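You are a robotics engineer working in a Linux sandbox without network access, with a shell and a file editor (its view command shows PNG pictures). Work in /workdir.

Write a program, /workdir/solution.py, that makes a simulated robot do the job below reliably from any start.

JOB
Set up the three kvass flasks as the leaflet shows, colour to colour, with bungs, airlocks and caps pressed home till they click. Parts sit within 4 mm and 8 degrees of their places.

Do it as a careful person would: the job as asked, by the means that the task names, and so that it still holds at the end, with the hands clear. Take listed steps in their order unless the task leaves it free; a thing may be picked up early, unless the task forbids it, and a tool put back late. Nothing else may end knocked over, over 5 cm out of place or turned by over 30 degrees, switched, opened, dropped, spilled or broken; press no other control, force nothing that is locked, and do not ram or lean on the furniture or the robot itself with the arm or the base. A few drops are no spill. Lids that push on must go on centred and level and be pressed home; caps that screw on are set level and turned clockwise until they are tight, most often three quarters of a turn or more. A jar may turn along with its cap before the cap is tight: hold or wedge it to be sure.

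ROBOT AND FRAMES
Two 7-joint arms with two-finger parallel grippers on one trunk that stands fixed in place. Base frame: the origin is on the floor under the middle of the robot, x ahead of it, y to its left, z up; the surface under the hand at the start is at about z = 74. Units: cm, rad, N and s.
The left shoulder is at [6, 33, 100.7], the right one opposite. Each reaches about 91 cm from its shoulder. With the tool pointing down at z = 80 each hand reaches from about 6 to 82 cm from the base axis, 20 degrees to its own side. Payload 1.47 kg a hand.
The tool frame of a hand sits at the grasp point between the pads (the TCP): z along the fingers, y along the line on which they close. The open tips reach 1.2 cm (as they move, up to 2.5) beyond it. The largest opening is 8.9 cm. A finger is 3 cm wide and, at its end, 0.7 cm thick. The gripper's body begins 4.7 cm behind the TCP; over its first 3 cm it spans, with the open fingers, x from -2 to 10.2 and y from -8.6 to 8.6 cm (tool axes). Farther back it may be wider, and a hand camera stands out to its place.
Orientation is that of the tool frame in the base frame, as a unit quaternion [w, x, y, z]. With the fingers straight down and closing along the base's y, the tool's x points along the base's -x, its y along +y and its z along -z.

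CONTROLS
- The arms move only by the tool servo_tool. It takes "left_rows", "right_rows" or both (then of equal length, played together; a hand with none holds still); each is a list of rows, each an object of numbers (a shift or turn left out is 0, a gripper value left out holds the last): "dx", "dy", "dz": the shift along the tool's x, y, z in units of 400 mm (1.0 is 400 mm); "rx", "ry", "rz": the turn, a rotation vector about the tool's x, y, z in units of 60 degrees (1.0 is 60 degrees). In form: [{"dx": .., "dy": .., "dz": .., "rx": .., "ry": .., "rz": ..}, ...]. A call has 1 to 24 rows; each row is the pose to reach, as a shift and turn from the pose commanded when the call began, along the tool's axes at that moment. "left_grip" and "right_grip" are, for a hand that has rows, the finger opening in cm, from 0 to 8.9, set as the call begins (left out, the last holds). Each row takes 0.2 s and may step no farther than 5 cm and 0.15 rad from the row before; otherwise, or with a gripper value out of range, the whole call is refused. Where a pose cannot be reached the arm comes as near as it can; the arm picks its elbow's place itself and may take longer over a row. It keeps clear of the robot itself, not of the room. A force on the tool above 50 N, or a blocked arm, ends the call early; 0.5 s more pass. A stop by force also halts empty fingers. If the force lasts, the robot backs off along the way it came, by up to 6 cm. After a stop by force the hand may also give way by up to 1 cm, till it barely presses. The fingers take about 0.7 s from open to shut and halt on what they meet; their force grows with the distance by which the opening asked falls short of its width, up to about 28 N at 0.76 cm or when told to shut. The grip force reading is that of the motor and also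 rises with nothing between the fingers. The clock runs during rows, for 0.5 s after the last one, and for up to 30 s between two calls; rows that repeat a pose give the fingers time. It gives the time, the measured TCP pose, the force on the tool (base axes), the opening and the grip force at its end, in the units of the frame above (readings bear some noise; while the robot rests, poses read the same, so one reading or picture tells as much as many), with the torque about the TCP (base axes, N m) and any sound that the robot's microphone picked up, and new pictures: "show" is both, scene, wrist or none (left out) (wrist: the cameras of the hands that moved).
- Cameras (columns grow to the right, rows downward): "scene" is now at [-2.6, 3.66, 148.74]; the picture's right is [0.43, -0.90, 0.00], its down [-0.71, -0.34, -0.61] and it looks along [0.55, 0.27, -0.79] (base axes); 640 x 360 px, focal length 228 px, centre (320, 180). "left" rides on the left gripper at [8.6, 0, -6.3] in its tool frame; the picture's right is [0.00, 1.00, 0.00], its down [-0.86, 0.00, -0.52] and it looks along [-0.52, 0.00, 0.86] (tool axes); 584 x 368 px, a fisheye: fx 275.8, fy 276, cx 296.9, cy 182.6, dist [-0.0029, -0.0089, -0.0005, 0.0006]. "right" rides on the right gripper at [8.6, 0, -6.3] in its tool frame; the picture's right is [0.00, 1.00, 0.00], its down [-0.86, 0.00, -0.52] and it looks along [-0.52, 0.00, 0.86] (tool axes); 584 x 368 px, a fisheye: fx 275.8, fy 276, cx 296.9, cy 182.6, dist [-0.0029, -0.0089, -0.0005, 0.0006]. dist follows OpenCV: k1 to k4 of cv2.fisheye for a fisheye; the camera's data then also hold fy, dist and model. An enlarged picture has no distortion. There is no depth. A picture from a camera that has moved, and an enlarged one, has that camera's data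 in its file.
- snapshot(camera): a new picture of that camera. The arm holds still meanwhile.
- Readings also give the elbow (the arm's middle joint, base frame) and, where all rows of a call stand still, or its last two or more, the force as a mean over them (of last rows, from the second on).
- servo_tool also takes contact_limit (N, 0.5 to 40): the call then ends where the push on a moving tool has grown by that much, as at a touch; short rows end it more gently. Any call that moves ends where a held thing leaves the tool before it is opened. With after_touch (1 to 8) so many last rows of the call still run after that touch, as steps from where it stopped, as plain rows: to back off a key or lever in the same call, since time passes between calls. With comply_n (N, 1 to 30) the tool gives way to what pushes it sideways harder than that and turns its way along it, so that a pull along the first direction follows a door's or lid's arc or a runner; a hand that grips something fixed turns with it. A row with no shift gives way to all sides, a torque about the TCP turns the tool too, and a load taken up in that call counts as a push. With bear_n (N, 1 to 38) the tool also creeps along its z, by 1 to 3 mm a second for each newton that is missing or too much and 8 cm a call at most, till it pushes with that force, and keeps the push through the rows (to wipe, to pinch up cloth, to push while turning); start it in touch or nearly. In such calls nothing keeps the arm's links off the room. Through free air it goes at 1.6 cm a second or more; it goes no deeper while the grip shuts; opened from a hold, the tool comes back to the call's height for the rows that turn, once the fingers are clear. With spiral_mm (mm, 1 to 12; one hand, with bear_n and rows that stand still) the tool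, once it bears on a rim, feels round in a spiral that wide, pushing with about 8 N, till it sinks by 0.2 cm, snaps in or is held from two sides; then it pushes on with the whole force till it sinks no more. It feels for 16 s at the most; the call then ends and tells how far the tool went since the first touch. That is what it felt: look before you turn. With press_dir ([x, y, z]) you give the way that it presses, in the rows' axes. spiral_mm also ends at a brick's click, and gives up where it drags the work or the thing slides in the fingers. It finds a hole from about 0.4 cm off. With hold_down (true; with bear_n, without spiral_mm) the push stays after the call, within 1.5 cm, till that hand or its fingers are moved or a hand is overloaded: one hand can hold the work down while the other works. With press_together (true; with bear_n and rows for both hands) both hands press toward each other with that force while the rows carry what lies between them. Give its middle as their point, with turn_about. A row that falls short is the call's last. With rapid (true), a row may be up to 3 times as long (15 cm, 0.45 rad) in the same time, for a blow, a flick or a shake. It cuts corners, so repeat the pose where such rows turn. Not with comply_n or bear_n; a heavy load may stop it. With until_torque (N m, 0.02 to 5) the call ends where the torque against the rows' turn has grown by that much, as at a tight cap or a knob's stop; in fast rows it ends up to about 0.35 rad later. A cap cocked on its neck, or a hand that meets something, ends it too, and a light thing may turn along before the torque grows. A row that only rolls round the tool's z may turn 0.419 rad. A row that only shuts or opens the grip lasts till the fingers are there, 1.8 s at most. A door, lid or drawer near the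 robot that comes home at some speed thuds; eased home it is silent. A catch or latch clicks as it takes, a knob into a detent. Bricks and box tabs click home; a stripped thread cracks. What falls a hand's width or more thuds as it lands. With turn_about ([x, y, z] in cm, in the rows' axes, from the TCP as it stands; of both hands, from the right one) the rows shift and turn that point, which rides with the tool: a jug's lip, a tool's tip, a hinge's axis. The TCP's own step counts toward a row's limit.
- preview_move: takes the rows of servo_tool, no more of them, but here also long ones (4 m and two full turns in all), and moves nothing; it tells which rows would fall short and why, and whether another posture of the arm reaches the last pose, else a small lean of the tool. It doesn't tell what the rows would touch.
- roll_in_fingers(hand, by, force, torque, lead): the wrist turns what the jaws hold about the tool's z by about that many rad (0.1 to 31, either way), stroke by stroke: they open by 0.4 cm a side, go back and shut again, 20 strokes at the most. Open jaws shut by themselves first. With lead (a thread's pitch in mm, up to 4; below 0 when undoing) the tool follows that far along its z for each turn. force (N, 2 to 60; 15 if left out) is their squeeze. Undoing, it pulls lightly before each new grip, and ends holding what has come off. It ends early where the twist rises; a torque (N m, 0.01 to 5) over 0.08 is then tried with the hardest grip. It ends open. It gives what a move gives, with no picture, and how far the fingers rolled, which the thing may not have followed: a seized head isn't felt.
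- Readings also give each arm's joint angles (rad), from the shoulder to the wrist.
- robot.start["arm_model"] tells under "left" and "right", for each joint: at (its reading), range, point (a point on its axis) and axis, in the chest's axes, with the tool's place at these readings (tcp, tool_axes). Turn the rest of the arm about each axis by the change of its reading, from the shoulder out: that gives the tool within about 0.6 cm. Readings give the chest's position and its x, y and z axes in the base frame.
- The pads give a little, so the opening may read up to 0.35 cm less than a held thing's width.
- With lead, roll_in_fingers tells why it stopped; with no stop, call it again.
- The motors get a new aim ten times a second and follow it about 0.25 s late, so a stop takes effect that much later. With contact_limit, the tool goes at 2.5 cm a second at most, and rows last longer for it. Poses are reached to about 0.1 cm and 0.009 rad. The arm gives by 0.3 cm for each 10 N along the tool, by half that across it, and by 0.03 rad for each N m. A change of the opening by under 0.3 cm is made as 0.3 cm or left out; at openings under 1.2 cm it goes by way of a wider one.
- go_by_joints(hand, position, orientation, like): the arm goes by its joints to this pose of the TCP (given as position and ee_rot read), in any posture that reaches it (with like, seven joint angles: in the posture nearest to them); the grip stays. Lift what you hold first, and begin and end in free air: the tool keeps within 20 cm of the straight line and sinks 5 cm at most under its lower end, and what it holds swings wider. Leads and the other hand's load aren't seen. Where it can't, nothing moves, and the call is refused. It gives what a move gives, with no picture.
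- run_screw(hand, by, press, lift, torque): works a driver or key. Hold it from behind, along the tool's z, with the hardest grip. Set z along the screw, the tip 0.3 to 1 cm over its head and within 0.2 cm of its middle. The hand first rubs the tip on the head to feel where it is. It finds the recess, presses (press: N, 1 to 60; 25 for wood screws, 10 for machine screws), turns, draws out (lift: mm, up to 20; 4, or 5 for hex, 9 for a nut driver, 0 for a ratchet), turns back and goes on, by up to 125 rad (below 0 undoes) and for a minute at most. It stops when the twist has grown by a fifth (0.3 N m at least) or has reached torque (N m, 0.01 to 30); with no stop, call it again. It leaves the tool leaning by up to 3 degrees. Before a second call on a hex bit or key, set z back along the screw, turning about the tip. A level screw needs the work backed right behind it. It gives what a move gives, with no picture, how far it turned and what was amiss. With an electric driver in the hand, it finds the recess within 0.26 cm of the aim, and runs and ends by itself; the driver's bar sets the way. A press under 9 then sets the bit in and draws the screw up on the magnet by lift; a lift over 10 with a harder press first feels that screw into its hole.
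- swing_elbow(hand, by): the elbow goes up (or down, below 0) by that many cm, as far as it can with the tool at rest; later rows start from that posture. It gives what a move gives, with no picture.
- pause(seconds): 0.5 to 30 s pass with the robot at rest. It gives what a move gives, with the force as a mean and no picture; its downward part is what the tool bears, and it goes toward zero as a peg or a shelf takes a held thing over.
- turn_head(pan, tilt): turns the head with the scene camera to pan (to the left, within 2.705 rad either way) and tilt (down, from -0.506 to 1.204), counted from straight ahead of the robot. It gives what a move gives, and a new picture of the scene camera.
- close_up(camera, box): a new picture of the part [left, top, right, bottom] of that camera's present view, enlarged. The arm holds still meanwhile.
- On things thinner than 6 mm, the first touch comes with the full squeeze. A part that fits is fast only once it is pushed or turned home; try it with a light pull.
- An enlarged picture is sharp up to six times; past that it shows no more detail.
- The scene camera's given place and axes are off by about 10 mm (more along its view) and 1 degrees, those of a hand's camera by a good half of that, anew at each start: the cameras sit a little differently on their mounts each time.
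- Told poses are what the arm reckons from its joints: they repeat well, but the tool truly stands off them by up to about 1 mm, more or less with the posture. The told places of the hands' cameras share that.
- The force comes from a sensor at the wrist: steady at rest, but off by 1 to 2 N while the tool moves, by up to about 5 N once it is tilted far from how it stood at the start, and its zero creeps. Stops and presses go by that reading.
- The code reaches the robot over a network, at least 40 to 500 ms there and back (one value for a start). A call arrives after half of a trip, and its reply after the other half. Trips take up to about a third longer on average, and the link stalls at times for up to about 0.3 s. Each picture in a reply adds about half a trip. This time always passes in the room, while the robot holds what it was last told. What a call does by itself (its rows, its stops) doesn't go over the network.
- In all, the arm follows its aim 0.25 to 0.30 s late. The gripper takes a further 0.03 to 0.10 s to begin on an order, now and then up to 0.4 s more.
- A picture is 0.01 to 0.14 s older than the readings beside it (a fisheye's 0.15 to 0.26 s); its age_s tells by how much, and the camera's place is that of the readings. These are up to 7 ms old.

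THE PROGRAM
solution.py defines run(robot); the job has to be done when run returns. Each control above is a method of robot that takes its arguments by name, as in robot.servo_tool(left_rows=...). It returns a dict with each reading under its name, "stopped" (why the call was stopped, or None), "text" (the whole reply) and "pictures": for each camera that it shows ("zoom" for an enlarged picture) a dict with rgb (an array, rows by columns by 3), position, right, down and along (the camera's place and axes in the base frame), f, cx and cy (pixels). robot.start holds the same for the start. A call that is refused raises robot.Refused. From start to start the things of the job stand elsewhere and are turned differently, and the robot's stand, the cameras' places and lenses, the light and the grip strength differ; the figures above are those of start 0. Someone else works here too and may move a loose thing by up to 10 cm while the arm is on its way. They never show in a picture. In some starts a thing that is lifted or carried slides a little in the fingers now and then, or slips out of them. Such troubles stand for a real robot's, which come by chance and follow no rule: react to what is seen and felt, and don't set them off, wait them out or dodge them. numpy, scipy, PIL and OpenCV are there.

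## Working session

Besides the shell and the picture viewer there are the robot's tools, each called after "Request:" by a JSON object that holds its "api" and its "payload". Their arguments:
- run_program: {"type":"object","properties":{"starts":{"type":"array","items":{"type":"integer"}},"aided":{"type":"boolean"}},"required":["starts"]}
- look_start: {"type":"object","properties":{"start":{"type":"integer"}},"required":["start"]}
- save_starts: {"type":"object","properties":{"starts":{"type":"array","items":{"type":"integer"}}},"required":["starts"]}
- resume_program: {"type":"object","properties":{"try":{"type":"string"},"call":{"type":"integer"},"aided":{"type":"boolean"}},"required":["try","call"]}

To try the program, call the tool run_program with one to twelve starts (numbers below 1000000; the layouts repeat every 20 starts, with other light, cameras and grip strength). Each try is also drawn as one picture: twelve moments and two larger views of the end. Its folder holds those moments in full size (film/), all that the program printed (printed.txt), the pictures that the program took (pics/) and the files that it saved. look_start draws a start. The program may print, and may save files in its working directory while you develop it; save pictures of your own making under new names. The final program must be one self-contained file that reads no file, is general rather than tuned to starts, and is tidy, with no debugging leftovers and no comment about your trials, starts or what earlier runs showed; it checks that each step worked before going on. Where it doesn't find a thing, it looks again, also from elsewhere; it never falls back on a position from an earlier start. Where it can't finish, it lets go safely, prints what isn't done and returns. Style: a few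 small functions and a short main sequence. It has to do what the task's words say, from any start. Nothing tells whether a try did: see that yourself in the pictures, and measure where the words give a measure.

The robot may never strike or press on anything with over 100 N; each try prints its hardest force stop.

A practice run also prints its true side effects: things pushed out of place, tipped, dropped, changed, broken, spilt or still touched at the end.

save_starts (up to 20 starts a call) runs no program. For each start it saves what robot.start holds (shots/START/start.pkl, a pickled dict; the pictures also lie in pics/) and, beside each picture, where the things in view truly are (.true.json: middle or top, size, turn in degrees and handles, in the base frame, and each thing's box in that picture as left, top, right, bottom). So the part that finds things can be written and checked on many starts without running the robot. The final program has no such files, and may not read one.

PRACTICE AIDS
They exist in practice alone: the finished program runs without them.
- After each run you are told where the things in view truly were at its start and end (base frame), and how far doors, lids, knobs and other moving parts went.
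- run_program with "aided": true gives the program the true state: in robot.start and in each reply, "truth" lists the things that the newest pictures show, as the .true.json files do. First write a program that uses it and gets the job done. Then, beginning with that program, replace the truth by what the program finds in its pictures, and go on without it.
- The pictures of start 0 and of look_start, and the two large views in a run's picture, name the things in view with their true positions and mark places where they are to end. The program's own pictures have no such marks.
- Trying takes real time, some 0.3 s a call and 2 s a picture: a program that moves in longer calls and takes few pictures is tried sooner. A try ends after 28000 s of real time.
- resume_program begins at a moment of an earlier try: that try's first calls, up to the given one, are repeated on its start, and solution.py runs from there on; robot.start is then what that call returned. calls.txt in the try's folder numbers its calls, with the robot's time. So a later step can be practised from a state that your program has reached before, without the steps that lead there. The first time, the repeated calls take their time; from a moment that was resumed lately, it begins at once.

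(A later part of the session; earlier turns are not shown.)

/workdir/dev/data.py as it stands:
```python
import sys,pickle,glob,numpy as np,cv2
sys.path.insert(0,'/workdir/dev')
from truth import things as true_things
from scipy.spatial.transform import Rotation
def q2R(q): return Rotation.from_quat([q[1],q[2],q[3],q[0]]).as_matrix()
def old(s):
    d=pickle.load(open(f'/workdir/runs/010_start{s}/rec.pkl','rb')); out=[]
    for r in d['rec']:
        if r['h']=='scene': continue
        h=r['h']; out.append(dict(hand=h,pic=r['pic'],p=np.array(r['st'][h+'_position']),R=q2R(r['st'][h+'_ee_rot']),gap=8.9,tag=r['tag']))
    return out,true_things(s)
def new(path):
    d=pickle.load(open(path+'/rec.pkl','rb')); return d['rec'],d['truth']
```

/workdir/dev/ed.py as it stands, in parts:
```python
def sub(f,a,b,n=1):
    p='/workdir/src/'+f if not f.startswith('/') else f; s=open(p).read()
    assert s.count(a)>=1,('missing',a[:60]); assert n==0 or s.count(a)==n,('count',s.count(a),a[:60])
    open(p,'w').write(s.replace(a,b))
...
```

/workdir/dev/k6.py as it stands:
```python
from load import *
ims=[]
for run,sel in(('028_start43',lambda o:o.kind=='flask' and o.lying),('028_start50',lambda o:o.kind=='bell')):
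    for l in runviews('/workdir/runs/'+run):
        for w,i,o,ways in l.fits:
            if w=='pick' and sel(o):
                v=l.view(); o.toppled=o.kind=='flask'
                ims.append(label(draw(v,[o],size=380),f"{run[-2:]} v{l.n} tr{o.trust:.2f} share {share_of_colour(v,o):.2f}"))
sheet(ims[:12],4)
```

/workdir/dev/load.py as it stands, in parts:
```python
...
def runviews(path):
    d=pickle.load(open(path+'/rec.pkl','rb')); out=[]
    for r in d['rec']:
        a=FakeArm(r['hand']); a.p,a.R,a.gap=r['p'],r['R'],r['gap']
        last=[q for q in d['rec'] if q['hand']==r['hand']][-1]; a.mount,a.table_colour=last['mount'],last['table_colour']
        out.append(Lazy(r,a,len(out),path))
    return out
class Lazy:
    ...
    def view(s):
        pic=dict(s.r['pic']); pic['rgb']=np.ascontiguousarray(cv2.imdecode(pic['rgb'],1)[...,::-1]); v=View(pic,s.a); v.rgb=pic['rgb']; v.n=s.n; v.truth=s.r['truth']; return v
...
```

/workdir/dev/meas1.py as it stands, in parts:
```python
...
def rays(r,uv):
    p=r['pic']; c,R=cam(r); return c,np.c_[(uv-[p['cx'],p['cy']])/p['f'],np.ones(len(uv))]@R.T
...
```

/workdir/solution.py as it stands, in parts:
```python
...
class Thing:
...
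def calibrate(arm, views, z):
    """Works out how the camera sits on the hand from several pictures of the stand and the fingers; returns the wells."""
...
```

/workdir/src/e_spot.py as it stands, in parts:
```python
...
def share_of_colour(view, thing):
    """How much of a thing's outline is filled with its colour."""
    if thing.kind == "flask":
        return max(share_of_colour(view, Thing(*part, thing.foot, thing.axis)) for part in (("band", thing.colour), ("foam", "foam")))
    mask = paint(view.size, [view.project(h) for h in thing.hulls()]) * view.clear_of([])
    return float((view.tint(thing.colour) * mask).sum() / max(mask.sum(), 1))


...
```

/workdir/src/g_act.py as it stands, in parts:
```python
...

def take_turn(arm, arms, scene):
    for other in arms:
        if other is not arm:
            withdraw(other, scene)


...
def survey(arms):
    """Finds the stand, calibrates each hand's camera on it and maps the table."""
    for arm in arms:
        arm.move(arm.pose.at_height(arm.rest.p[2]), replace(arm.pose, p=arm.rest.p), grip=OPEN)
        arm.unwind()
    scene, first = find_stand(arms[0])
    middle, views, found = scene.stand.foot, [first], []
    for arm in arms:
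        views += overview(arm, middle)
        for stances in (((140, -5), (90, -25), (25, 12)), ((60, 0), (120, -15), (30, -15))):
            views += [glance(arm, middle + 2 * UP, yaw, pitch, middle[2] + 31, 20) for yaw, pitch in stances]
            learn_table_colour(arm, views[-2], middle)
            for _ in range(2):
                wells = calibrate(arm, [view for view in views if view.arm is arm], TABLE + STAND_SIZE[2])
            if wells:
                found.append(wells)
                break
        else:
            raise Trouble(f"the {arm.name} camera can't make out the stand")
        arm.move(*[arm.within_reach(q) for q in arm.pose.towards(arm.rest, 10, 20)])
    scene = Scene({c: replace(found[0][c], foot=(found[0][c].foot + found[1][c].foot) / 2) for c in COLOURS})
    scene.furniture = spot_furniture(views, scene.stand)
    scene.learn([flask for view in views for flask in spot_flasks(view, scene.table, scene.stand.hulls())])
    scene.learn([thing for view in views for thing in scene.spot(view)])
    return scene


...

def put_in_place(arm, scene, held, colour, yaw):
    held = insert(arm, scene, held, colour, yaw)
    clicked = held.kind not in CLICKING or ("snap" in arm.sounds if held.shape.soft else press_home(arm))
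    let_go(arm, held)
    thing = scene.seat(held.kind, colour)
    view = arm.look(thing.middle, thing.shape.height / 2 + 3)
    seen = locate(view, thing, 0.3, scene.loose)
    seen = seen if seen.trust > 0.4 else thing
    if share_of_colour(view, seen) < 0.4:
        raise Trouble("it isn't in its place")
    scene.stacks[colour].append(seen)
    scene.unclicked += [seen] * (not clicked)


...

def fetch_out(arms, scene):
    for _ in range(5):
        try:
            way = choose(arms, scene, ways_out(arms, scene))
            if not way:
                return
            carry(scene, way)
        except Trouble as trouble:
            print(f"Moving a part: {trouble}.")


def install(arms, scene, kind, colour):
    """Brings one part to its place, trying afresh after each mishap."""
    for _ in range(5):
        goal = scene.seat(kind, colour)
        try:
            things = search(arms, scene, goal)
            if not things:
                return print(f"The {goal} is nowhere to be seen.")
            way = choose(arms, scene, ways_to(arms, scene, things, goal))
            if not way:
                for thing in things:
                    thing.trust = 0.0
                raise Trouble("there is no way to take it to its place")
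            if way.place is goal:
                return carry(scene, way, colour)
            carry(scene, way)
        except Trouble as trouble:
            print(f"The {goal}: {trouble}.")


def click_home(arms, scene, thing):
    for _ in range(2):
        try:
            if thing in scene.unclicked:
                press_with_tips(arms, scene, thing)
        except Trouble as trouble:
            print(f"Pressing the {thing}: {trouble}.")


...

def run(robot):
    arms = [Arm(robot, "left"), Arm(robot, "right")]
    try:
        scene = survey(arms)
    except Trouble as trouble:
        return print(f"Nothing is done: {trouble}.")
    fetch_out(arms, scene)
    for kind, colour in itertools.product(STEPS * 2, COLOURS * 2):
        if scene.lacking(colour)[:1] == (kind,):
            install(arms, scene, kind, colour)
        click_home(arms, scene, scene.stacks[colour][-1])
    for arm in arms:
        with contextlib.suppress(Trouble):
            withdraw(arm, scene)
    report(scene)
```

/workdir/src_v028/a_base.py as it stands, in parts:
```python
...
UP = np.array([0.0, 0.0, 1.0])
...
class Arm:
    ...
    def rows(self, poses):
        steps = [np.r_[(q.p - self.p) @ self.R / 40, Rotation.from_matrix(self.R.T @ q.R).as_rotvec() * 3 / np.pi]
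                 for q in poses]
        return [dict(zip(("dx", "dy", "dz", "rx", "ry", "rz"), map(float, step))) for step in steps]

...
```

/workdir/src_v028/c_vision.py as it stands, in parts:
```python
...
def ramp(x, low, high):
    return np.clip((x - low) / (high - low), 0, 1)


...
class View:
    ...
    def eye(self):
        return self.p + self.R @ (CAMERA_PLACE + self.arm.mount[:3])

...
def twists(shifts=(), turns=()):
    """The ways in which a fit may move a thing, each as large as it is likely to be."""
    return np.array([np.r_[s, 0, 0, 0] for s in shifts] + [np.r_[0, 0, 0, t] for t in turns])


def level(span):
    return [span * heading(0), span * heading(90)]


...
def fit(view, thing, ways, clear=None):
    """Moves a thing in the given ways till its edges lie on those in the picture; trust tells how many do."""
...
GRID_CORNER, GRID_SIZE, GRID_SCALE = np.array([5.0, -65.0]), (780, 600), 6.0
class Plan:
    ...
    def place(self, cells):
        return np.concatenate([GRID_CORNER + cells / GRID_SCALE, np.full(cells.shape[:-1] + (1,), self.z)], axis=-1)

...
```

```bash
cd /workdir/dev; cat > e_k.py <<'EOF'
from ed import *
sub('g_act.py','''            install(arms, scene, kind, colour)
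        click_home(''','''            install(arms, scene, kind, colour)
            click_home(''')
sub('g_act.py','''def click_home(arms, scene, thing):
    for _ in range(2):''','''def click_home(arms, scene, thing):
    """Presses a part that hasn't clicked yet, from another side each time."""
    for _ in range(4):''')
sub('g_act.py','''def run(robot):
''','''def run(robot):
    """Goes through the leaflet step by step, coming back to whatever had to be left out."""
''')
sub('g_act.py','''def fetch_out(arms, scene):
''','''def fetch_out(arms, scene):
    """Moves the parts from behind the stand that would be hard to reach once the flasks are in it."""
''')
sub('g_act.py','''def put_in_place(arm, scene, held, colour, yaw):
''','''def put_in_place(arm, scene, held, colour, yaw):
    """Sets the held part in, presses it home unless it is soft, lets go and looks whether it sits there."""
''')
sub('g_act.py','''def take_turn(arm, arms, scene):
''','''def take_turn(arm, arms, scene):
    """Gets the other arm out of the way."""
''')
sub('g_act.py','''            for _ in range(2):
                wells = calibrate(''','''            for _ in range(2):  # the second pass fits the pictures with the mount that the first has found
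                wells = calibrate(''')
sub('e_spot.py','''        return max(share_of_colour(view, Thing(*part, thing.foot, thing.axis)) for part in (("band", thing.colour), ("foam", "foam")))
''','''        parts = [replace(thing, kind="band", toppled=False), Thing("foam", "foam", thing.foot, thing.axis)]
        return max(share_of_colour(view, part) for part in parts)
''')
EOF
python3 e_k.py; ./mk.sh final; cd ..; awk 'length>126{print FILENAME": "FNR": "length}' solution.py; grep -n "#" solution.py | grep -v "# ------"; grep -n "open(\|pickle\|truth\|imwrite\|sleep" solution.py; python3 -m pyflakes solution.py 2>&1 | head; tail -32 solution.py; rm -rf src_v030; cp -r src src_v030; cd dev; python3 k6.py
```

```text
1536 dev/_all.py
unused: []
solution.py: 131: 128
solution.py: 181: 131
solution.py: 192: 129
solution.py: 270: 128
solution.py: 583: 129
solution.py: 621: 133
solution.py: 746: 134
solution.py: 751: 131
235:    marks: list = ()      # further circles that show on it
236:    width: float = 0.0    # between the jaws
237:    station: float = 0.0  # height at which the jaws take it
238:    depth: float = 0.0    # how far the finger tips reach past that point
239:    seat: float = 0.0     # height of its foot over the foot of what it sits on
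240:    opaque: list = None   # the profile of what shows through its glass
241:    rises: tuple = (0,)   # the angles at which its axis rises when it lies on its side
242:    soft: bool = False    # the jaws squash it
243:    smooth: bool = False  # only its outline shows
280:    toppled: bool = False  # a flask that is taken by its body
358:# Straight edges in the outline of an open finger, in the tool frame: from the pad's face outward, from the tip on.
802:        self.fallen, self.failed = set(), []  # sorts that may lie any way up; grasps that went wrong
893:# The forearm as balls: how far from the wrist towards the elbow, how far to the side, radius.
1185:            for _ in range(2):  # the second pass fits the pictures with the mount that the first has found
python3.13: No module named pyflakes
def click_home(arms, scene, thing):
    """Presses a part that hasn't clicked yet, from another side each time."""
    for _ in range(4):
        try:
            if thing in scene.unclicked:
                press_with_tips(arms, scene, thing)
        except Trouble as trouble:
            print(f"Pressing the {thing}: {trouble}.")


def report(scene):
    for colour in COLOURS:
        undone = [*scene.lacking(colour), *(f"no click from the {t.kind}" for t in scene.unclicked if t.colour == colour)]
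        print(f"Not done for {colour}: {', '.join(undone)}." if undone else f"The {colour} flask is set up.")


def run(robot):
    """Goes through the leaflet step by step, coming back to whatever had to be left out."""
    arms = [Arm(robot, "left"), Arm(robot, "right")]
    try:
        scene = survey(arms)
    except Trouble as trouble:
        return print(f"Nothing is done: {trouble}.")
    fetch_out(arms, scene)
    for kind, colour in itertools.product(STEPS * 2, COLOURS * 2):
        if scene.lacking(colour)[:1] == (kind,):
            install(arms, scene, kind, colour)
            click_home(arms, scene, scene.stacks[colour][-1])
    for arm in arms:
        with contextlib.suppress(Trouble):
            withdraw(arm, scene)
    report(scene)
```

```bash
cd /workdir; for n in 131 181 192 270 583 621 746 751; do sed -n "${n}p" solution.py; done; cd dev; python3 - <<'EOF'
from load import *
for run,sel in(('028_start43',lambda o:o.kind=='flask' and o.lying),('028_start50',lambda o:o.kind=='bell'),('028_start44',lambda o:o.kind=='flask')):
    r=[]
    for l in runviews('/workdir/runs/'+run):
        for w,i,o,ways in l.fits:
            if w=='pick' and sel(o):
                o.toppled=o.kind=='flask' and o.lying; r.append(round(share_of_colour(l.view(),o),2))
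    print(run,r)
EOF
```

```text
        return ramp(np.arctan2(-fingers[2], fingers @ out) - slope, 0.2, -0.2) * ramp(abs(np.cross(out, fingers)[2]), 0.65, 0.3)
            return "every row is in reach" in self.robot.preview_move(**{self.name + "_rows": self.rows(path[1:] or path)})["text"]
        """From free air, brings the arm to its resting place with the elbow up and the wrist unwound; tells whether it could."""
TOPPLED = replace(SHAPES["flask"], marks=[], width=7.0, station=5.0, opaque=[(0.5, 3.25), (3.6, 3.25), *SHAPES["flask"].opaque])
        return ((self.eye + rays * (self.z - self.eye[2]) / np.minimum(rays[..., 2:], -0.5))[..., :2] - GRID_CORNER) * GRID_SCALE
        wells[colour] = fit(view, Thing("well", colour, plan.place(np.array(cell)), UP), twists(level(0.4) + [1.5 * UP]), plan.clear)
        rivals = {(guess.kind, round(2 * guess.axis[2])): (guess.moved(shift), gain, filled) for shift, gain, filled, guess in matches
        fits = [(fit(plan.view, guess, on_table(guess, 0.5), plan.clear), gain, filled) for guess, gain, filled in rivals.values()]
028_start43 [0.7, 0.69, 0.65, 0.71, 0.85, 0.97]
028_start50 [0.86, 0.35, 0.91, 0.38, 0.82]
028_start44 [0.0, 0.95, 0.94, 0.96]
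```

```bash
cd /workdir/dev; cat > e_k.py <<'EOF'
from ed import *
sub('a_base.py','''        return ramp(np.arctan2(-fingers[2], fingers @ out) - slope, 0.2, -0.2) * ramp(abs(np.cross(out, fingers)[2]), 0.65, 0.3)
''','''        bend, sideways = np.arctan2(-fingers[2], fingers @ out) - slope, abs(np.cross(out, fingers)[2])
        return ramp(bend, 0.2, -0.2) * ramp(sideways, 0.65, 0.3)
''')
sub('a_base.py','''            return "every row is in reach" in self.robot.preview_move(**{self.name + "_rows": self.rows(path[1:] or path)})["text"]
        except self.robot.Refused:
            return False
''','''            reply = self.robot.preview_move(**{self.name + "_rows": self.rows(path[1:] or path)})
        except self.robot.Refused:
            return False
        return "every row is in reach" in reply["text"]
''')
sub('a_base.py','From free air, brings the arm to its resting place with the elbow up and the wrist unwound; tells whether it could.','From free air, brings the arm to rest with the elbow up and the wrist unwound; tells whether it could.')
sub('b_things.py','station=5.0, opaque=','station=5.0,\n                  opaque=')
sub('c_vision.py','''        return ((self.eye + rays * (self.z - self.eye[2]) / np.minimum(rays[..., 2:], -0.5))[..., :2] - GRID_CORNER) * GRID_SCALE
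''','''        places = self.eye + rays * (self.z - self.eye[2]) / np.minimum(rays[..., 2:], -0.5)
        return (places[..., :2] - GRID_CORNER) * GRID_SCALE
''')
sub('d_stand.py','''        wells[colour] = fit(view, Thing("well", colour, plan.place(np.array(cell)), UP), twists(level(0.4) + [1.5 * UP]), plan.clear)
''','''        guess = Thing("well", colour, plan.place(np.array(cell)), UP)
        wells[colour] = fit(view, guess, twists(level(0.4) + [1.5 * UP]), plan.clear)
''')
sub('e_spot.py',''' for shift, gain, filled, guess in matches
                  if filled''','''
                  for shift, gain, filled, guess in matches if filled''')
sub('e_spot.py',''', gain, filled) for guess, gain, filled in rivals.values()]''',''', gain, filled)
                for guess, gain, filled in rivals.values()]''')
EOF
python3 e_k.py; ./mk.sh final; cd ..; rm -rf src_v030; cp -r src src_v030; cp solution.py solution_v030.py; grep -c "development trace" solution.py; md5sum solution.py
```

```text
1542 dev/_all.py
unused: []
0
8ad5906385e6d8cda43dd2a84caf8340  solution.py
```

Request:
{"api": "run_program", "payload": {"starts": [100,101,102,103,104,105,106,107,108,109,110,111]}}

```text
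start 100: the program ran to its end; ended at 916 s after 545 calls; force stops 0; side effects: none; picture: runs/030_start100/film.png
truly, at the start (base frame, cm): flask stand middle [45.1, 10.3, 75.4], turned -91.0 degrees; red kvass flask middle [30.6, 39.8, 79.9], turned 5.0 degrees; float bell middle [30.0, 4.3, 75.7], turned 96.0 degrees; yellow kvass flask middle [33.4, 26.0, 79.9], turned 164.0 degrees; float bell middle [28.4, -6.0, 75.7], turned 76.0 degrees; blue kvass flask middle [53.1, 38.6, 79.9], turned -135.0 degrees; float bell middle [32.0, 18.7, 75.7], turned 84.0 degrees; red bung middle [49.5, -22.8, 75.2], turned 33.0 degrees; red airlock middle [42.4, -16.0, 75.8], turned -76.0 degrees; red dust cap middle [35.3, -1.3, 75.2], turned 175.0 degrees; yellow bung middle [57.6, -27.2, 75.2], turned 118.0 degrees; yellow airlock middle [32.3, -13.7, 75.8], turned -102.0 degrees; yellow dust cap middle [33.2, -22.7, 75.2], turned -3.0 degrees; blue bung middle [51.2, -14.9, 75.2], turned 122.0 degrees; blue airlock middle [41.7, -24.2, 75.8], turned -19.0 degrees; blue dust cap middle [34.0, 13.6, 75.2], turned 6.0 degrees
truly, at the end (base frame, cm): flask stand middle [45.1, 10.3, 75.4], turned -91.0 degrees; red kvass flask middle [45.5, 19.1, 81.2], turned -36.0 degrees; float bell middle [45.4, 19.0, 92.4], turned 125.0 degrees; yellow kvass flask middle [45.1, 10.4, 81.2], turned 150.0 degrees; float bell middle [45.1, 10.2, 92.4], turned 104.0 degrees; blue kvass flask middle [45.0, 1.5, 81.2], turned -176.0 degrees; float bell middle [45.0, 1.5, 92.4], turned 10.0 degrees; red bung middle [45.5, 19.1, 87.1], turned -30.0 degrees; red airlock middle [45.5, 19.1, 89.9], turned -146.0 degrees; red dust cap middle [45.5, 19.1, 93.6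], turned -153.0 degrees; yellow bung middle [45.1, 10.4, 87.1], turned 164.0 degrees; yellow airlock middle [45.1, 10.4, 89.9], turned 180.0 degrees; yellow dust cap middle [45.1, 10.4, 93.6], turned 42.0 degrees; blue bung middle [45.0, 1.5, 87.1], turned 122.0 degrees; blue airlock middle [45.0, 1.5, 89.9], turned 154.0 degrees; blue dust cap middle [45.0, 1.5, 93.6], turned 7.0 degrees
The red flask is set up.
The yellow flask is set up.
The blue flask is set up.

start 101: the program ran to its end; ended at 972 s after 556 calls; force stops 0; side effects: none; picture: runs/030_start101/film.png
truly, at the start (base frame, cm): flask stand middle [52.0, 2.7, 75.4], turned -92.0 degrees; red kvass flask middle [45.0, 25.1, 79.9], turned -54.0 degrees; float bell middle [55.1, 22.2, 75.7], turned -117.0 degrees; yellow kvass flask middle [69.4, 30.7, 79.9], turned -52.0 degrees; float bell middle [42.2, 6.3, 75.7], turned -33.0 degrees; blue kvass flask middle [33.0, 30.3, 79.9], turned 100.0 degrees; float bell middle [64.4, -3.3, 75.7], turned 79.0 degrees; red bung middle [56.0, -18.3, 75.2], turned -114.0 degrees; red airlock middle [46.7, -17.9, 75.8], turned -145.0 degrees; red dust cap middle [40.2, -30.9, 75.2], turned 179.0 degrees; yellow bung middle [60.6, -33.5, 75.2], turned -81.0 degrees; yellow airlock middle [59.8, -25.8, 78.3], turned 137.0 degrees; yellow dust cap middle [39.9, 0.5, 75.2], turned 24.0 degrees; blue bung middle [52.6, -26.9, 75.2], turned 174.0 degrees; blue airlock middle [33.4, -11.8, 75.8], turned -95.0 degrees; blue dust cap middle [32.7, 2.7, 75.2], turned 4.0 degrees
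truly, at the end (base frame, cm): flask stand middle [52.0, 2.7, 75.4], turned -92.0 degrees; red kvass flask middle [52.5, 11.6, 81.2], turned -69.0 degrees; float bell middle [52.1, 2.8, 92.4], turned -118.0 degrees; yellow kvass flask middle [52.0, 2.9, 81.2], turned -82.0 degrees; float bell middle [52.4, 11.6, 92.4], turned -17.0 degrees; blue kvass flask middle [51.7, -6.0, 81.2], turned 69.0 degrees; float bell middle [51.6, -5.9, 92.4], turned 96.0 degrees; red bung middle [52.5, 11.6, 87.1], turned 155.0 degrees; red airlock middle [52.5, 11.6, 89.9], turned 162.0 degrees; red dust cap middle [52.5, 11.6, 93.6], turned -91.0 degrees; yellow bung middle [52.0, 2.9, 87.1], turned -52.0 degrees; yellow airlock middle [52.0, 2.9, 89.9], turned 165.0 degrees; yellow dust cap middle [52.0, 2.9, 93.6], turned 24.0 degrees; blue bung middle [51.7, -6.0, 87.1], turned 175.0 degrees; blue airlock middle [51.7, -6.0, 89.9], turned -151.0 degrees; blue dust cap middle [51.7, -6.0, 93.6], turned -28.0 degrees
The red flask is set up.
The yellow flask is set up.
The blue flask is set up.

start 102: the program ran to its end; ended at 2452 s after 1573 calls; force stops 0; side effects: none; picture: runs/030_start102/film.png
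truly, at the start (base frame, cm): flask stand middle [56.0, 14.6, 75.4], turned -87.0 degrees; red kvass flask middle [54.2, 35.7, 79.9], turned -84.0 degrees; float bell middle [56.2, 45.7, 75.7], turned 100.0 degrees; yellow kvass flask middle [71.9, 39.0, 79.9], turned 142.0 degrees; float bell middle [38.2, 28.0, 75.7], turned 101.0 degrees; blue kvass flask middle [43.4, 43.5, 79.9], turned -70.0 degrees; float bell middle [44.3, 32.2, 75.7], turned 34.0 degrees; red bung middle [37.9, -15.8, 75.2], turned -128.0 degrees; red airlock middle [44.4, 3.0, 75.8], turned -77.0 degrees; red dust cap middle [45.0, -19.1, 75.2], turned 60.0 degrees; yellow bung middle [68.6, 5.9, 75.2], turned -176.0 degrees; yellow airlock middle [53.4, -10.6, 75.8], turned -122.0 degrees; yellow dust cap middle [42.5, 20.4, 75.2], turned -125.0 degrees; blue bung middle [36.2, 3.3, 75.2], turned -154.0 degrees; blue airlock middle [53.5, -22.9, 75.8], turned -21.0 degrees; blue dust cap middle [41.4, 11.8, 75.2], turned -157.0 degrees
truly, at the end (base frame, cm): flask stand middle [56.0, 14.6, 75.4], turned -87.0 degrees; red kvass flask middle [55.7, 23.5, 81.2], turned -99.0 degrees; float bell middle [55.7, 23.4, 92.4], turned 72.0 degrees; yellow kvass flask middle [92.5, 51.5, 77.3], turned 55.0 degrees; float bell middle [38.2, 28.0, 75.7], turned 101.0 degrees; blue kvass flask middle [56.5, 5.7, 81.2], turned -115.0 degrees; float bell middle [56.4, 5.7, 92.4], turned 5.0 degrees; red bung middle [55.7, 23.5, 87.1], turned -82.0 degrees; red airlock middle [55.7, 23.5, 89.9], turned -120.0 degrees; red dust cap middle [55.7, 23.5, 93.6], turned 105.0 degrees; yellow bung middle [68.6, 5.9, 75.2], turned -176.0 degrees; yellow airlock middle [53.4, -10.6, 75.8], turned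 -122.0 degrees; yellow dust cap middle [42.5, 20.4, 75.2], turned -125.0 degrees; blue bung middle [56.5, 5.7, 87.1], turned -139.0 degrees; blue airlock middle [56.5, 5.7, 89.9], turned -123.0 degrees; blue dust cap middle [56.5, 5.7, 93.6], turned -156.0 degrees
The yellow flask: it slipped out of the fingers.
The yellow flask: there is no way to take it to its place.
The yellow flask: there is no way to take it to its place.
The yellow flask: there is no way to take it to its place.
The yellow flask: there is no way to take it to its place.
The yellow flask: there is no way to take it to its place.
The yellow flask: there is no way to take it to its place.
The yellow flask: there is no way to take it to its place.
The yellow flask: there is no way to take it to its place.
The yellow flask: there is no way to take it to its place.
The yellow flask: there is no way to take it to its place.
The yellow flask: there is no way to take it to its place.
The yellow flask: there is no way to take it to its place.
The yellow flask: there is no way to take it to its place.
The yellow flask: there is no way to take it to its place.
The yellow flask: there is no way to take it to its place.
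The yellow flask: there is no way to take it to its place.
The yellow flask: there is no way to take it to its place.
The yellow flask: there is no way to take it to its place.
The yellow flask: there is no way to take it to its place.
The red flask is set up.
Not done for yellow: flask, bung, airlock, bell, cap.
The blue flask is set up.

start 103: the program ran to its end; ended at 762 s after 557 calls; force stops 0; side effects: none; picture: runs/030_start103/film.png
truly, at the start (base frame, cm): flask stand middle [58.1, 10.5, 75.4], turned -85.0 degrees; red kvass flask middle [58.4, 32.4, 79.9], turned -128.0 degrees; float bell middle [43.0, 22.3, 75.7], turned 51.0 degrees; yellow kvass flask middle [73.1, 22.5, 79.9], turned 80.0 degrees; float bell middle [72.1, 36.8, 75.7], turned 167.0 degrees; blue kvass flask middle [47.0, 34.4, 79.9], turned -44.0 degrees; float bell middle [68.8, 12.3, 75.7], turned -6.0 degrees; red bung middle [41.8, -19.4, 75.2], turned 141.0 degrees; red airlock middle [50.0, -14.8, 75.8], turned -110.0 degrees; red dust cap middle [49.4, -22.7, 75.2], turned 33.0 degrees; yellow bung middle [65.6, -13.9, 75.2], turned -81.0 degrees; yellow airlock middle [57.4, -26.1, 75.8], turned -3.0 degrees; yellow dust cap middle [46.9, 1.2, 75.2], turned 151.0 degrees; blue bung middle [42.1, -12.3, 75.2], turned -176.0 degrees; blue airlock middle [58.3, -11.8, 75.8], turned -35.0 degrees; blue dust cap middle [71.4, 2.2, 75.2], turned 106.0 degrees
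truly, at the end (base frame, cm): flask stand middle [58.2, 10.4, 75.4], turned -85.0 degrees; red kvass flask middle [57.4, 19.3, 81.2], turned -145.0 degrees; float bell middle [57.4, 19.2, 92.4], turned 48.0 degrees; yellow kvass flask middle [58.2, 10.4, 81.2], turned 94.0 degrees; float bell middle [58.2, 10.3, 92.4], turned 150.0 degrees; blue kvass flask middle [58.9, 1.6, 81.2], turned -74.0 degrees; float bell middle [58.9, 1.6, 92.4], turned -22.0 degrees; red bung middle [57.4, 19.3, 87.1], turned -174.0 degrees; red airlock middle [57.4, 19.3, 89.9], turned -133.0 degrees; red dust cap middle [57.4, 19.3, 93.6], turned 108.0 degrees; yellow bung middle [58.2, 10.4, 87.1], turned -140.0 degrees; yellow airlock middle [58.2, 10.4, 89.9], turned -123.0 degrees; yellow dust cap middle [58.2, 10.4, 93.6], turned 166.0 degrees; blue bung middle [58.9, 1.6, 87.1], turned -148.0 degrees; blue airlock middle [58.9, 1.6, 89.9], turned -135.0 degrees; blue dust cap middle [58.9, 1.6, 93.6], turned 122.0 degrees
The red flask is set up.
The yellow flask is set up.
The blue flask is set up.

start 104: the program ran to its end; ended at 845 s after 578 calls; force stops 0; side effects: none; picture: runs/030_start104/film.png
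truly, at the start (base frame, cm): flask stand middle [45.5, 8.0, 75.4], turned -90.0 degrees; red kvass flask middle [33.2, 17.4, 79.9], turned 44.0 degrees; float bell middle [54.9, 9.4, 75.7], turned -22.0 degrees; yellow kvass flask middle [52.2, 35.7, 79.9], turned -42.0 degrees; float bell middle [60.9, 35.8, 75.7], turned -128.0 degrees; blue kvass flask middle [33.3, 39.0, 79.9], turned 179.0 degrees; float bell middle [54.8, 4.2, 75.7], turned -71.0 degrees; red bung middle [53.3, -27.5, 75.2], turned 160.0 degrees; red airlock middle [25.2, -16.7, 75.8], turned -112.0 degrees; red dust cap middle [41.8, -22.1, 75.2], turned 93.0 degrees; yellow bung middle [31.9, 5.5, 75.2], turned -59.0 degrees; yellow airlock middle [40.8, -14.0, 75.8], turned -14.0 degrees; yellow dust cap middle [32.0, -27.9, 75.2], turned 30.0 degrees; blue bung middle [50.2, -14.5, 75.2], turned 147.0 degrees; blue airlock middle [33.6, -5.7, 75.8], turned -180.0 degrees; blue dust cap middle [27.9, -5.7, 75.2], turned 92.0 degrees
truly, at the end (base frame, cm): flask stand middle [45.5, 8.0, 75.4], turned -90.0 degrees; red kvass flask middle [45.5, 16.9, 81.2], turned 45.0 degrees; float bell middle [45.6, 8.1, 92.4], turned -111.0 degrees; yellow kvass flask middle [45.6, 8.1, 81.2], turned -71.0 degrees; float bell middle [45.5, 16.9, 92.4], turned -158.0 degrees; blue kvass flask middle [45.5, -0.7, 81.2], turned 144.0 degrees; float bell middle [45.5, -0.7, 92.4], turned 170.0 degrees; red bung middle [45.5, 16.9, 87.1], turned -120.0 degrees; red airlock middle [45.5, 16.9, 89.9], turned 176.0 degrees; red dust cap middle [45.5, 16.9, 93.6], turned 123.0 degrees; yellow bung middle [45.6, 8.1, 87.1], turned -75.0 degrees; yellow airlock middle [45.6, 8.1, 89.9], turned 180.0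 degrees; yellow dust cap middle [45.6, 8.1, 93.6], turned 90.0 degrees; blue bung middle [45.5, -0.7, 87.1], turned 163.0 degrees; blue airlock middle [45.5, -0.7, 89.9], turned 162.0 degrees; blue dust cap middle [45.5, -0.7, 93.6], turned 105.0 degrees
The blue flask: it is gone from between the fingers.
The red flask is set up.
The yellow flask is set up.
The blue flask is set up.

start 105: the program ran to its end; ended at 858 s after 591 calls; force stops 0; side effects: none; picture: runs/030_start105/film.png
truly, at the start (base frame, cm): flask stand middle [40.4, 6.1, 75.4], turned 80.0 degrees; red kvass flask middle [35.2, 46.7, 79.9], turned -130.0 degrees; float bell middle [43.0, 38.7, 75.7], turned -143.0 degrees; yellow kvass flask middle [55.3, 45.6, 79.9], turned 135.0 degrees; float bell middle [40.7, 34.1, 75.7], turned -24.0 degrees; blue kvass flask middle [28.6, 34.4, 79.9], turned -53.0 degrees; float bell middle [37.9, 25.7, 75.7], turned -34.0 degrees; red bung middle [21.2, -23.0, 75.2], turned 65.0 degrees; red airlock middle [54.6, -25.1, 75.8], turned -128.0 degrees; red dust cap middle [28.0, 18.9, 75.2], turned 104.0 degrees; yellow bung middle [25.0, 11.8, 75.2], turned -24.0 degrees; yellow airlock middle [45.1, -20.1, 75.8], turned -38.0 degrees; yellow dust cap middle [23.8, -3.9, 75.2], turned -60.0 degrees; blue bung middle [36.0, -14.6, 75.2], turned -75.0 degrees; blue airlock middle [32.8, -21.6, 75.8], turned -73.0 degrees; blue dust cap middle [26.5, 3.7, 75.2], turned -36.0 degrees
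truly, at the end (base frame, cm): flask stand middle [40.5, 6.1, 75.4], turned 80.0 degrees; red kvass flask middle [39.0, -2.6, 81.2], turned 169.0 degrees; float bell middle [42.1, 14.9, 92.4], turned -170.0 degrees; yellow kvass flask middle [40.4, 6.3, 81.2], turned 76.0 degrees; float bell middle [40.5, 6.2, 92.4], turned -76.0 degrees; blue kvass flask middle [42.0, 14.9, 81.2], turned -52.0 degrees; float bell middle [38.9, -2.7, 92.4], turned -80.0 degrees; red bung middle [39.0, -2.6, 87.1], turned 95.0 degrees; red airlock middle [39.0, -2.6, 89.9], turned -177.0 degrees; red dust cap middle [39.0, -2.6, 93.6], turned 74.0 degrees; yellow bung middle [40.4, 6.3, 87.1], turned -38.0 degrees; yellow airlock middle [40.4, 6.3, 89.9], turned 153.0 degrees; yellow dust cap middle [40.4, 6.3, 93.6], turned -60.0 degrees; blue bung middle [42.0, 14.9, 87.1], turned -44.0 degrees; blue airlock middle [42.0, 14.9, 89.9], turned 176.0 degrees; blue dust cap middle [42.0, 14.9, 93.6], turned -18.0 degrees
The red cap: it is gone from between the fingers.
The red flask is set up.
The yellow flask is set up.
The blue flask is set up.

start 106: the program ran to its end; ended at 772 s after 556 calls; force stops 0; side effects: none; picture: runs/030_start106/film.png
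truly, at the start (base frame, cm): flask stand middle [45.0, 13.8, 75.4], turned -87.0 degrees; red kvass flask middle [30.1, 9.2, 79.9], turned -67.0 degrees; float bell middle [45.2, 41.2, 75.7], turned -83.0 degrees; yellow kvass flask middle [31.2, 26.1, 79.9], turned -153.0 degrees; float bell middle [63.0, 34.2, 75.7], turned 126.0 degrees; blue kvass flask middle [37.5, 42.3, 79.9], turned -156.0 degrees; float bell middle [60.6, 27.5, 75.7], turned -153.0 degrees; red bung middle [56.6, 12.8, 75.2], turned 96.0 degrees; red airlock middle [67.8, -23.7, 75.8], turned -89.0 degrees; red dust cap middle [26.8, 0.1, 75.2], turned 30.0 degrees; yellow bung middle [28.9, -12.4, 75.2], turned -92.0 degrees; yellow airlock middle [41.5, -13.2, 75.8], turned -76.0 degrees; yellow dust cap middle [38.1, -19.8, 75.2], turned -175.0 degrees; blue bung middle [46.9, -22.8, 75.2], turned 36.0 degrees; blue airlock middle [50.8, -14.5, 75.8], turned -15.0 degrees; blue dust cap middle [34.7, -3.4, 75.2], turned -119.0 degrees
truly, at the end (base frame, cm): flask stand middle [45.0, 13.8, 75.4], turned -87.0 degrees; red kvass flask middle [44.5, 22.6, 81.2], turned -42.0 degrees; float bell middle [45.3, 5.1, 92.4], turned -127.0 degrees; yellow kvass flask middle [44.9, 13.7, 81.2], turned -168.0 degrees; float bell middle [44.4, 22.5, 92.4], turned 112.0 degrees; blue kvass flask middle [45.4, 5.1, 81.2], turned 145.0 degrees; float bell middle [44.9, 13.7, 92.4], turned -167.0 degrees; red bung middle [44.5, 22.6, 87.1], turned 50.0 degrees; red airlock middle [44.5, 22.6, 89.9], turned 151.0 degrees; red dust cap middle [44.5, 22.6, 93.6], turned 75.0 degrees; yellow bung middle [44.9, 13.7, 87.1], turned -48.0 degrees; yellow airlock middle [44.9, 13.7, 89.9], turned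 167.0 degrees; yellow dust cap middle [44.9, 13.7, 93.6], turned -147.0 degrees; blue bung middle [45.4, 5.1, 87.1], turned 67.0 degrees; blue airlock middle [45.4, 5.1, 89.9], turned 167.0 degrees; blue dust cap middle [45.4, 5.1, 93.6], turned -104.0 degrees
The red flask is set up.
The yellow flask is set up.
The blue flask is set up.

start 107: the program ran to its end; ended at 993 s after 595 calls; force stops 0; side effects: none; picture: runs/030_start107/film.png
truly, at the start (base frame, cm): flask stand middle [50.8, 7.0, 75.4], turned -86.0 degrees; red kvass flask middle [50.8, 29.4, 79.9], turned 118.0 degrees; float bell middle [46.8, -11.4, 75.7], turned 42.0 degrees; yellow kvass flask middle [62.3, 28.1, 79.9], turned -169.0 degrees; float bell middle [55.6, -10.6, 75.7], turned -38.0 degrees; blue kvass flask middle [40.0, 33.8, 79.9], turned 72.0 degrees; float bell middle [34.7, 9.7, 75.7], turned 178.0 degrees; red bung middle [39.6, -22.3, 75.2], turned 153.0 degrees; red airlock middle [29.8, -12.1, 75.8], turned -174.0 degrees; red dust cap middle [39.6, -9.2, 75.2], turned 1.0 degrees; yellow bung middle [64.0, -27.3, 75.2], turned -13.0 degrees; yellow airlock middle [39.5, 22.4, 75.8], turned 153.0 degrees; yellow dust cap middle [32.5, -25.8, 75.2], turned -33.0 degrees; blue bung middle [61.6, 3.2, 75.2], turned 119.0 degrees; blue airlock middle [48.1, -25.3, 75.8], turned -82.0 degrees; blue dust cap middle [36.8, -15.3, 75.2], turned 3.0 degrees
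truly, at the end (base frame, cm): flask stand middle [50.9, 7.0, 75.4], turned -86.0 degrees; red kvass flask middle [50.4, 15.8, 81.2], turned 104.0 degrees; float bell middle [51.0, 6.9, 92.4], turned 58.0 degrees; yellow kvass flask middle [51.0, 7.0, 81.2], turned 180.0 degrees; float bell middle [51.6, -1.7, 92.4], turned -68.0 degrees; blue kvass flask middle [51.6, -1.7, 81.2], turned 24.0 degrees; float bell middle [50.4, 15.8, 92.4], turned -167.0 degrees; red bung middle [50.4, 15.8, 87.1], turned -178.0 degrees; red airlock middle [50.4, 15.8, 89.9], turned 176.0 degrees; red dust cap middle [50.4, 15.8, 93.6], turned 31.0 degrees; yellow bung middle [51.0, 7.0, 87.1], turned 100.0 degrees; yellow airlock middle [51.0, 7.0, 89.9], turned -169.0 degrees; yellow dust cap middle [51.0, 7.0, 93.6], turned 6.0 degrees; blue bung middle [51.6, -1.7, 87.1], turned -122.0 degrees; blue airlock middle [51.6, -1.7, 89.9], turned -49.0 degrees; blue dust cap middle [51.6, -1.7, 93.6], turned 17.0 degrees
The yellow bung: it slipped out of the fingers.
The red flask is set up.
The yellow flask is set up.
The blue flask is set up.

start 108: the program ran to its end; ended at 972 s after 625 calls; force stops 0; side effects: none; picture: runs/030_start108/film.png
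truly, at the start (base frame, cm): flask stand middle [60.4, 7.4, 75.4], turned -90.0 degrees; red kvass flask middle [67.9, 37.7, 79.9], turned 153.0 degrees; float bell middle [63.5, 27.9, 75.7], turned -93.0 degrees; yellow kvass flask middle [71.8, 24.0, 79.9], turned -85.0 degrees; float bell middle [43.4, 10.7, 75.7], turned 79.0 degrees; blue kvass flask middle [44.9, 19.1, 79.9], turned -90.0 degrees; float bell middle [73.0, 6.5, 75.7], turned 66.0 degrees; red bung middle [45.2, -1.2, 75.2], turned 2.0 degrees; red airlock middle [47.2, -20.3, 75.8], turned -95.0 degrees; red dust cap middle [58.9, -28.2, 75.2], turned 97.0 degrees; yellow bung middle [41.5, -8.6, 75.2], turned 171.0 degrees; yellow airlock middle [48.7, -27.4, 75.8], turned -66.0 degrees; yellow dust cap middle [57.6, -12.4, 75.2], turned -115.0 degrees; blue bung middle [48.0, -12.9, 75.2], turned 127.0 degrees; blue airlock middle [50.6, 7.3, 75.8], turned -177.0 degrees; blue dust cap middle [47.6, -34.2, 75.2], turned -116.0 degrees
truly, at the end (base frame, cm): flask stand middle [60.4, 7.4, 75.4], turned -90.0 degrees; red kvass flask middle [60.5, 16.3, 81.2], turned 138.0 degrees; float bell middle [60.4, -1.4, 92.4], turned -165.0 degrees; yellow kvass flask middle [60.5, 7.4, 81.2], turned -85.0 degrees; float bell middle [60.5, 16.2, 92.4], turned 93.0 degrees; blue kvass flask middle [60.5, -1.4, 81.2], turned -136.0 degrees; float bell middle [60.6, 7.5, 92.4], turned -20.0 degrees; red bung middle [60.5, 16.3, 87.1], turned 34.0 degrees; red airlock middle [60.5, 16.3, 89.9], turned 175.0 degrees; red dust cap middle [60.5, 16.3, 93.6], turned 23.0 degrees; yellow bung middle [60.5, 7.4, 87.1], turned -158.0 degrees; yellow airlock middle [60.5, 7.4, 89.9], turned 156.0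 degrees; yellow dust cap middle [60.5, 7.4, 93.6], turned -69.0 degrees; blue bung middle [60.5, -1.4, 87.1], turned 111.0 degrees; blue airlock middle [60.5, -1.4, 89.9], turned 177.0 degrees; blue dust cap middle [60.5, -1.4, 93.6], turned -57.0 degrees
The white bell: it is gone from between the fingers.
The red flask is set up.
The yellow flask is set up.
The blue flask is set up.

start 109: the program ran to its end; ended at 1022 s after 652 calls; force stops 0; side effects: none; picture: runs/030_start109/film.png
truly, at the start (base frame, cm): flask stand middle [54.5, 0.2, 75.4], turned -87.0 degrees; red kvass flask middle [51.9, 33.6, 79.9], turned -167.0 degrees; float bell middle [62.0, 18.1, 75.7], turned 164.0 degrees; yellow kvass flask middle [76.3, 23.3, 79.9], turned -126.0 degrees; float bell middle [45.1, 7.5, 75.7], turned -42.0 degrees; blue kvass flask middle [50.0, 20.6, 79.9], turned -114.0 degrees; float bell middle [66.6, 10.3, 75.7], turned -90.0 degrees; red bung middle [52.1, -34.7, 75.2], turned 39.0 degrees; red airlock middle [74.0, -37.9, 75.8], turned -81.0 degrees; red dust cap middle [48.1, -24.1, 75.2], turned -110.0 degrees; yellow bung middle [41.9, -13.7, 75.2], turned 171.0 degrees; yellow airlock middle [60.0, -28.8, 75.8], turned -140.0 degrees; yellow dust cap middle [56.4, -18.5, 75.2], turned 7.0 degrees; blue bung middle [61.0, -37.8, 75.2], turned -151.0 degrees; blue airlock middle [67.7, -7.3, 75.8], turned -128.0 degrees; blue dust cap middle [37.3, 13.5, 75.2], turned -66.0 degrees
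truly, at the end (base frame, cm): flask stand middle [54.5, 0.2, 75.4], turned -87.0 degrees; red kvass flask middle [54.2, 8.9, 81.2], turned 163.0 degrees; float bell middle [54.5, 0.2, 92.4], turned 104.0 degrees; yellow kvass flask middle [54.6, 0.2, 81.2], turned -126.0 degrees; float bell middle [54.1, 8.8, 92.4], turned -29.0 degrees; blue kvass flask middle [55.0, -8.6, 81.2], turned -174.0 degrees; float bell middle [55.0, -8.6, 92.4], turned -63.0 degrees; red bung middle [54.2, 8.9, 87.1], turned 113.0 degrees; red airlock middle [54.2, 8.9, 89.9], turned -122.0 degrees; red dust cap middle [54.2, 8.9, 93.6], turned -170.0 degrees; yellow bung middle [54.6, 0.2, 87.1], turned -174.0 degrees; yellow airlock middle [54.6, 0.2, 89.9], turned 153.0 degrees; yellow dust cap middle [54.6, 0.2, 93.6], turned 67.0 degrees; blue bung middle [55.0, -8.6, 87.1], turned -120.0 degrees; blue airlock middle [55.0, -8.6, 89.9], turned -141.0 degrees; blue dust cap middle [55.0, -8.6, 93.6], turned -96.0 degrees
The blue airlock: there is no way to take it to its place.
The red flask is set up.
The yellow flask is set up.
The blue flask is set up.

start 110: the program ran to its end; ended at 814 s after 557 calls; force stops 0; side effects: none; picture: runs/030_start110/film.png
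truly, at the start (base frame, cm): flask stand middle [63.1, 11.5, 75.4], turned -92.0 degrees; red kvass flask middle [46.4, 23.3, 79.9], turned 80.0 degrees; float bell middle [72.6, 10.5, 75.7], turned 122.0 degrees; yellow kvass flask middle [67.9, 35.1, 79.9], turned 162.0 degrees; float bell middle [64.4, -9.6, 75.7], turned -145.0 degrees; blue kvass flask middle [50.8, 39.7, 79.9], turned 12.0 degrees; float bell middle [74.6, 17.6, 75.7], turned -21.0 degrees; red bung middle [61.1, -15.4, 75.2], turned 118.0 degrees; red airlock middle [70.1, -23.9, 75.8], turned 39.0 degrees; red dust cap middle [51.0, 2.3, 75.2], turned 168.0 degrees; yellow bung middle [43.6, 1.9, 75.2], turned 122.0 degrees; yellow airlock middle [49.8, 11.6, 75.8], turned -112.0 degrees; yellow dust cap middle [85.9, -21.0, 75.2], turned 54.0 degrees; blue bung middle [52.3, -4.8, 75.2], turned -33.0 degrees; blue airlock middle [50.3, -21.6, 75.8], turned -75.0 degrees; blue dust cap middle [49.8, -13.4, 75.2], turned 20.0 degrees
truly, at the end (base frame, cm): flask stand middle [63.2, 11.5, 75.4], turned -92.0 degrees; red kvass flask middle [63.6, 20.3, 81.2], turned 78.0 degrees; float bell middle [63.0, 2.7, 92.4], turned 138.0 degrees; yellow kvass flask middle [63.3, 11.6, 81.2], turned 133.0 degrees; float bell middle [63.2, 11.5, 92.4], turned -104.0 degrees; blue kvass flask middle [63.0, 2.6, 81.2], turned -48.0 degrees; float bell middle [63.6, 20.2, 92.4], turned -66.0 degrees; red bung middle [63.6, 20.3, 87.1], turned 179.0 degrees; red airlock middle [63.6, 20.3, 89.9], turned 175.0 degrees; red dust cap middle [63.6, 20.3, 93.6], turned -162.0 degrees; yellow bung middle [63.3, 11.6, 87.1], turned 144.0 degrees; yellow airlock middle [63.3, 11.6, 89.9], turned 176.0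 degrees; yellow dust cap middle [63.3, 11.6, 93.6], turned 94.0 degrees; blue bung middle [63.0, 2.6, 87.1], turned -63.0 degrees; blue airlock middle [63.0, 2.6, 89.9], turned -145.0 degrees; blue dust cap middle [63.0, 2.6, 93.6], turned 66.0 degrees
The red flask is set up.
The yellow flask is set up.
The blue flask is set up.

start 111: the program ran to its end; ended at 961 s after 666 calls; force stops 0; side effects: none; picture: runs/030_start111/film.png
truly, at the start (base frame, cm): flask stand middle [51.1, 12.1, 75.4], turned -85.0 degrees; red kvass flask middle [41.1, 42.3, 79.9], turned 143.0 degrees; float bell middle [64.5, 7.0, 75.7], turned 178.0 degrees; yellow kvass flask middle [75.2, 34.8, 79.9], turned -180.0 degrees; float bell middle [61.5, 35.2, 75.7], turned -69.0 degrees; blue kvass flask middle [37.9, 11.6, 79.9], turned 8.0 degrees; float bell middle [66.6, 28.2, 75.7], turned -114.0 degrees; red bung middle [55.0, -26.9, 75.2], turned 50.0 degrees; red airlock middle [73.7, -27.7, 75.8], turned 27.0 degrees; red dust cap middle [50.4, -14.8, 75.2], turned -2.0 degrees; yellow bung middle [35.7, 2.2, 75.2], turned 111.0 degrees; yellow airlock middle [37.5, -11.9, 75.8], turned -151.0 degrees; yellow dust cap middle [35.2, -27.3, 75.2], turned 41.0 degrees; blue bung middle [56.0, -7.9, 75.2], turned -83.0 degrees; blue airlock middle [48.2, -27.9, 75.8], turned -5.0 degrees; blue dust cap middle [38.7, 22.8, 75.2], turned -179.0 degrees
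truly, at the end (base frame, cm): flask stand middle [51.1, 12.1, 75.4], turned -85.0 degrees; red kvass flask middle [50.5, 20.9, 81.2], turned 114.0 degrees; float bell middle [50.4, 20.8, 92.4], turned -168.0 degrees; yellow kvass flask middle [51.1, 12.0, 81.2], turned 45.0 degrees; float bell middle [51.0, 12.0, 92.4], turned -104.0 degrees; blue kvass flask middle [52.0, 3.3, 81.2], turned 8.0 degrees; float bell middle [51.9, 3.4, 92.4], turned -142.0 degrees; red bung middle [50.5, 20.9, 87.1], turned -11.0 degrees; red airlock middle [50.5, 20.9, 89.9], turned -108.0 degrees; red dust cap middle [50.5, 20.9, 93.6], turned 26.0 degrees; yellow bung middle [51.1, 12.0, 87.1], turned 118.0 degrees; yellow airlock middle [51.1, 12.0, 89.9], turned -149.0 degrees; yellow dust cap middle [51.1, 12.0, 93.6], turned 92.0 degrees; blue bung middle [52.0, 3.3, 87.1], turned -53.0 degrees; blue airlock middle [52.0, 3.3, 89.9], turned -138.0 degrees; blue dust cap middle [52.0, 3.3, 93.6], turned 151.0 degrees
The blue airlock: it won't go in.
The red flask is set up.
The yellow flask is set up.
The blue flask is set up.
```

```bash
cd /workdir && md5sum solution.py && ls runs/030_start111 && ls runs/030_start111/pics | wc -l && grep -n "left the tool\|thud" runs/030_start102/calls.txt runs/030_start107/calls.txt | cut -c1-260; head -c 600 runs/030_start111/calls.txt; echo; grep -n "spiral" runs/030_start111/calls.txt | cut -c1-260
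```

```text
8ad5906385e6d8cda43dd2a84caf8340  solution.py
calls.txt
film
film.png
pics
printed.txt
solution.py
242
1 2.6 s servo_tool
2 4.8 s go_by_joints
3 8.8 s servo_tool
4 11.0 s go_by_joints
5 14.8 s servo_tool
6 16.0 s pause
7 17.1 s pause
8 17.2 s close_up
9 19.5 s servo_tool
10 20.6 s pause
11 21.8 s pause
12 21.8 s close_up
13 24.0 s servo_tool
14 25.1 s pause
15 26.3 s pause
16 26.3 s close_up
17 29.0 s servo_tool
18 30.1 s pause
19 31.3 s pause
20 31.3 s close_up
21 35.8 s servo_tool
22 36.9 s pause
23 38.0 s pause
24 38.1 s close_up
25 40.7 s servo_tool
26 41.9 s pause
27 41.9 s close_up
28 45.2 s servo_tool
29 46.3 s pause
30 46.4 s close_up
31 53.5 s servo_tool
32 57.9 s servo_tool
33 59.0 s 
```

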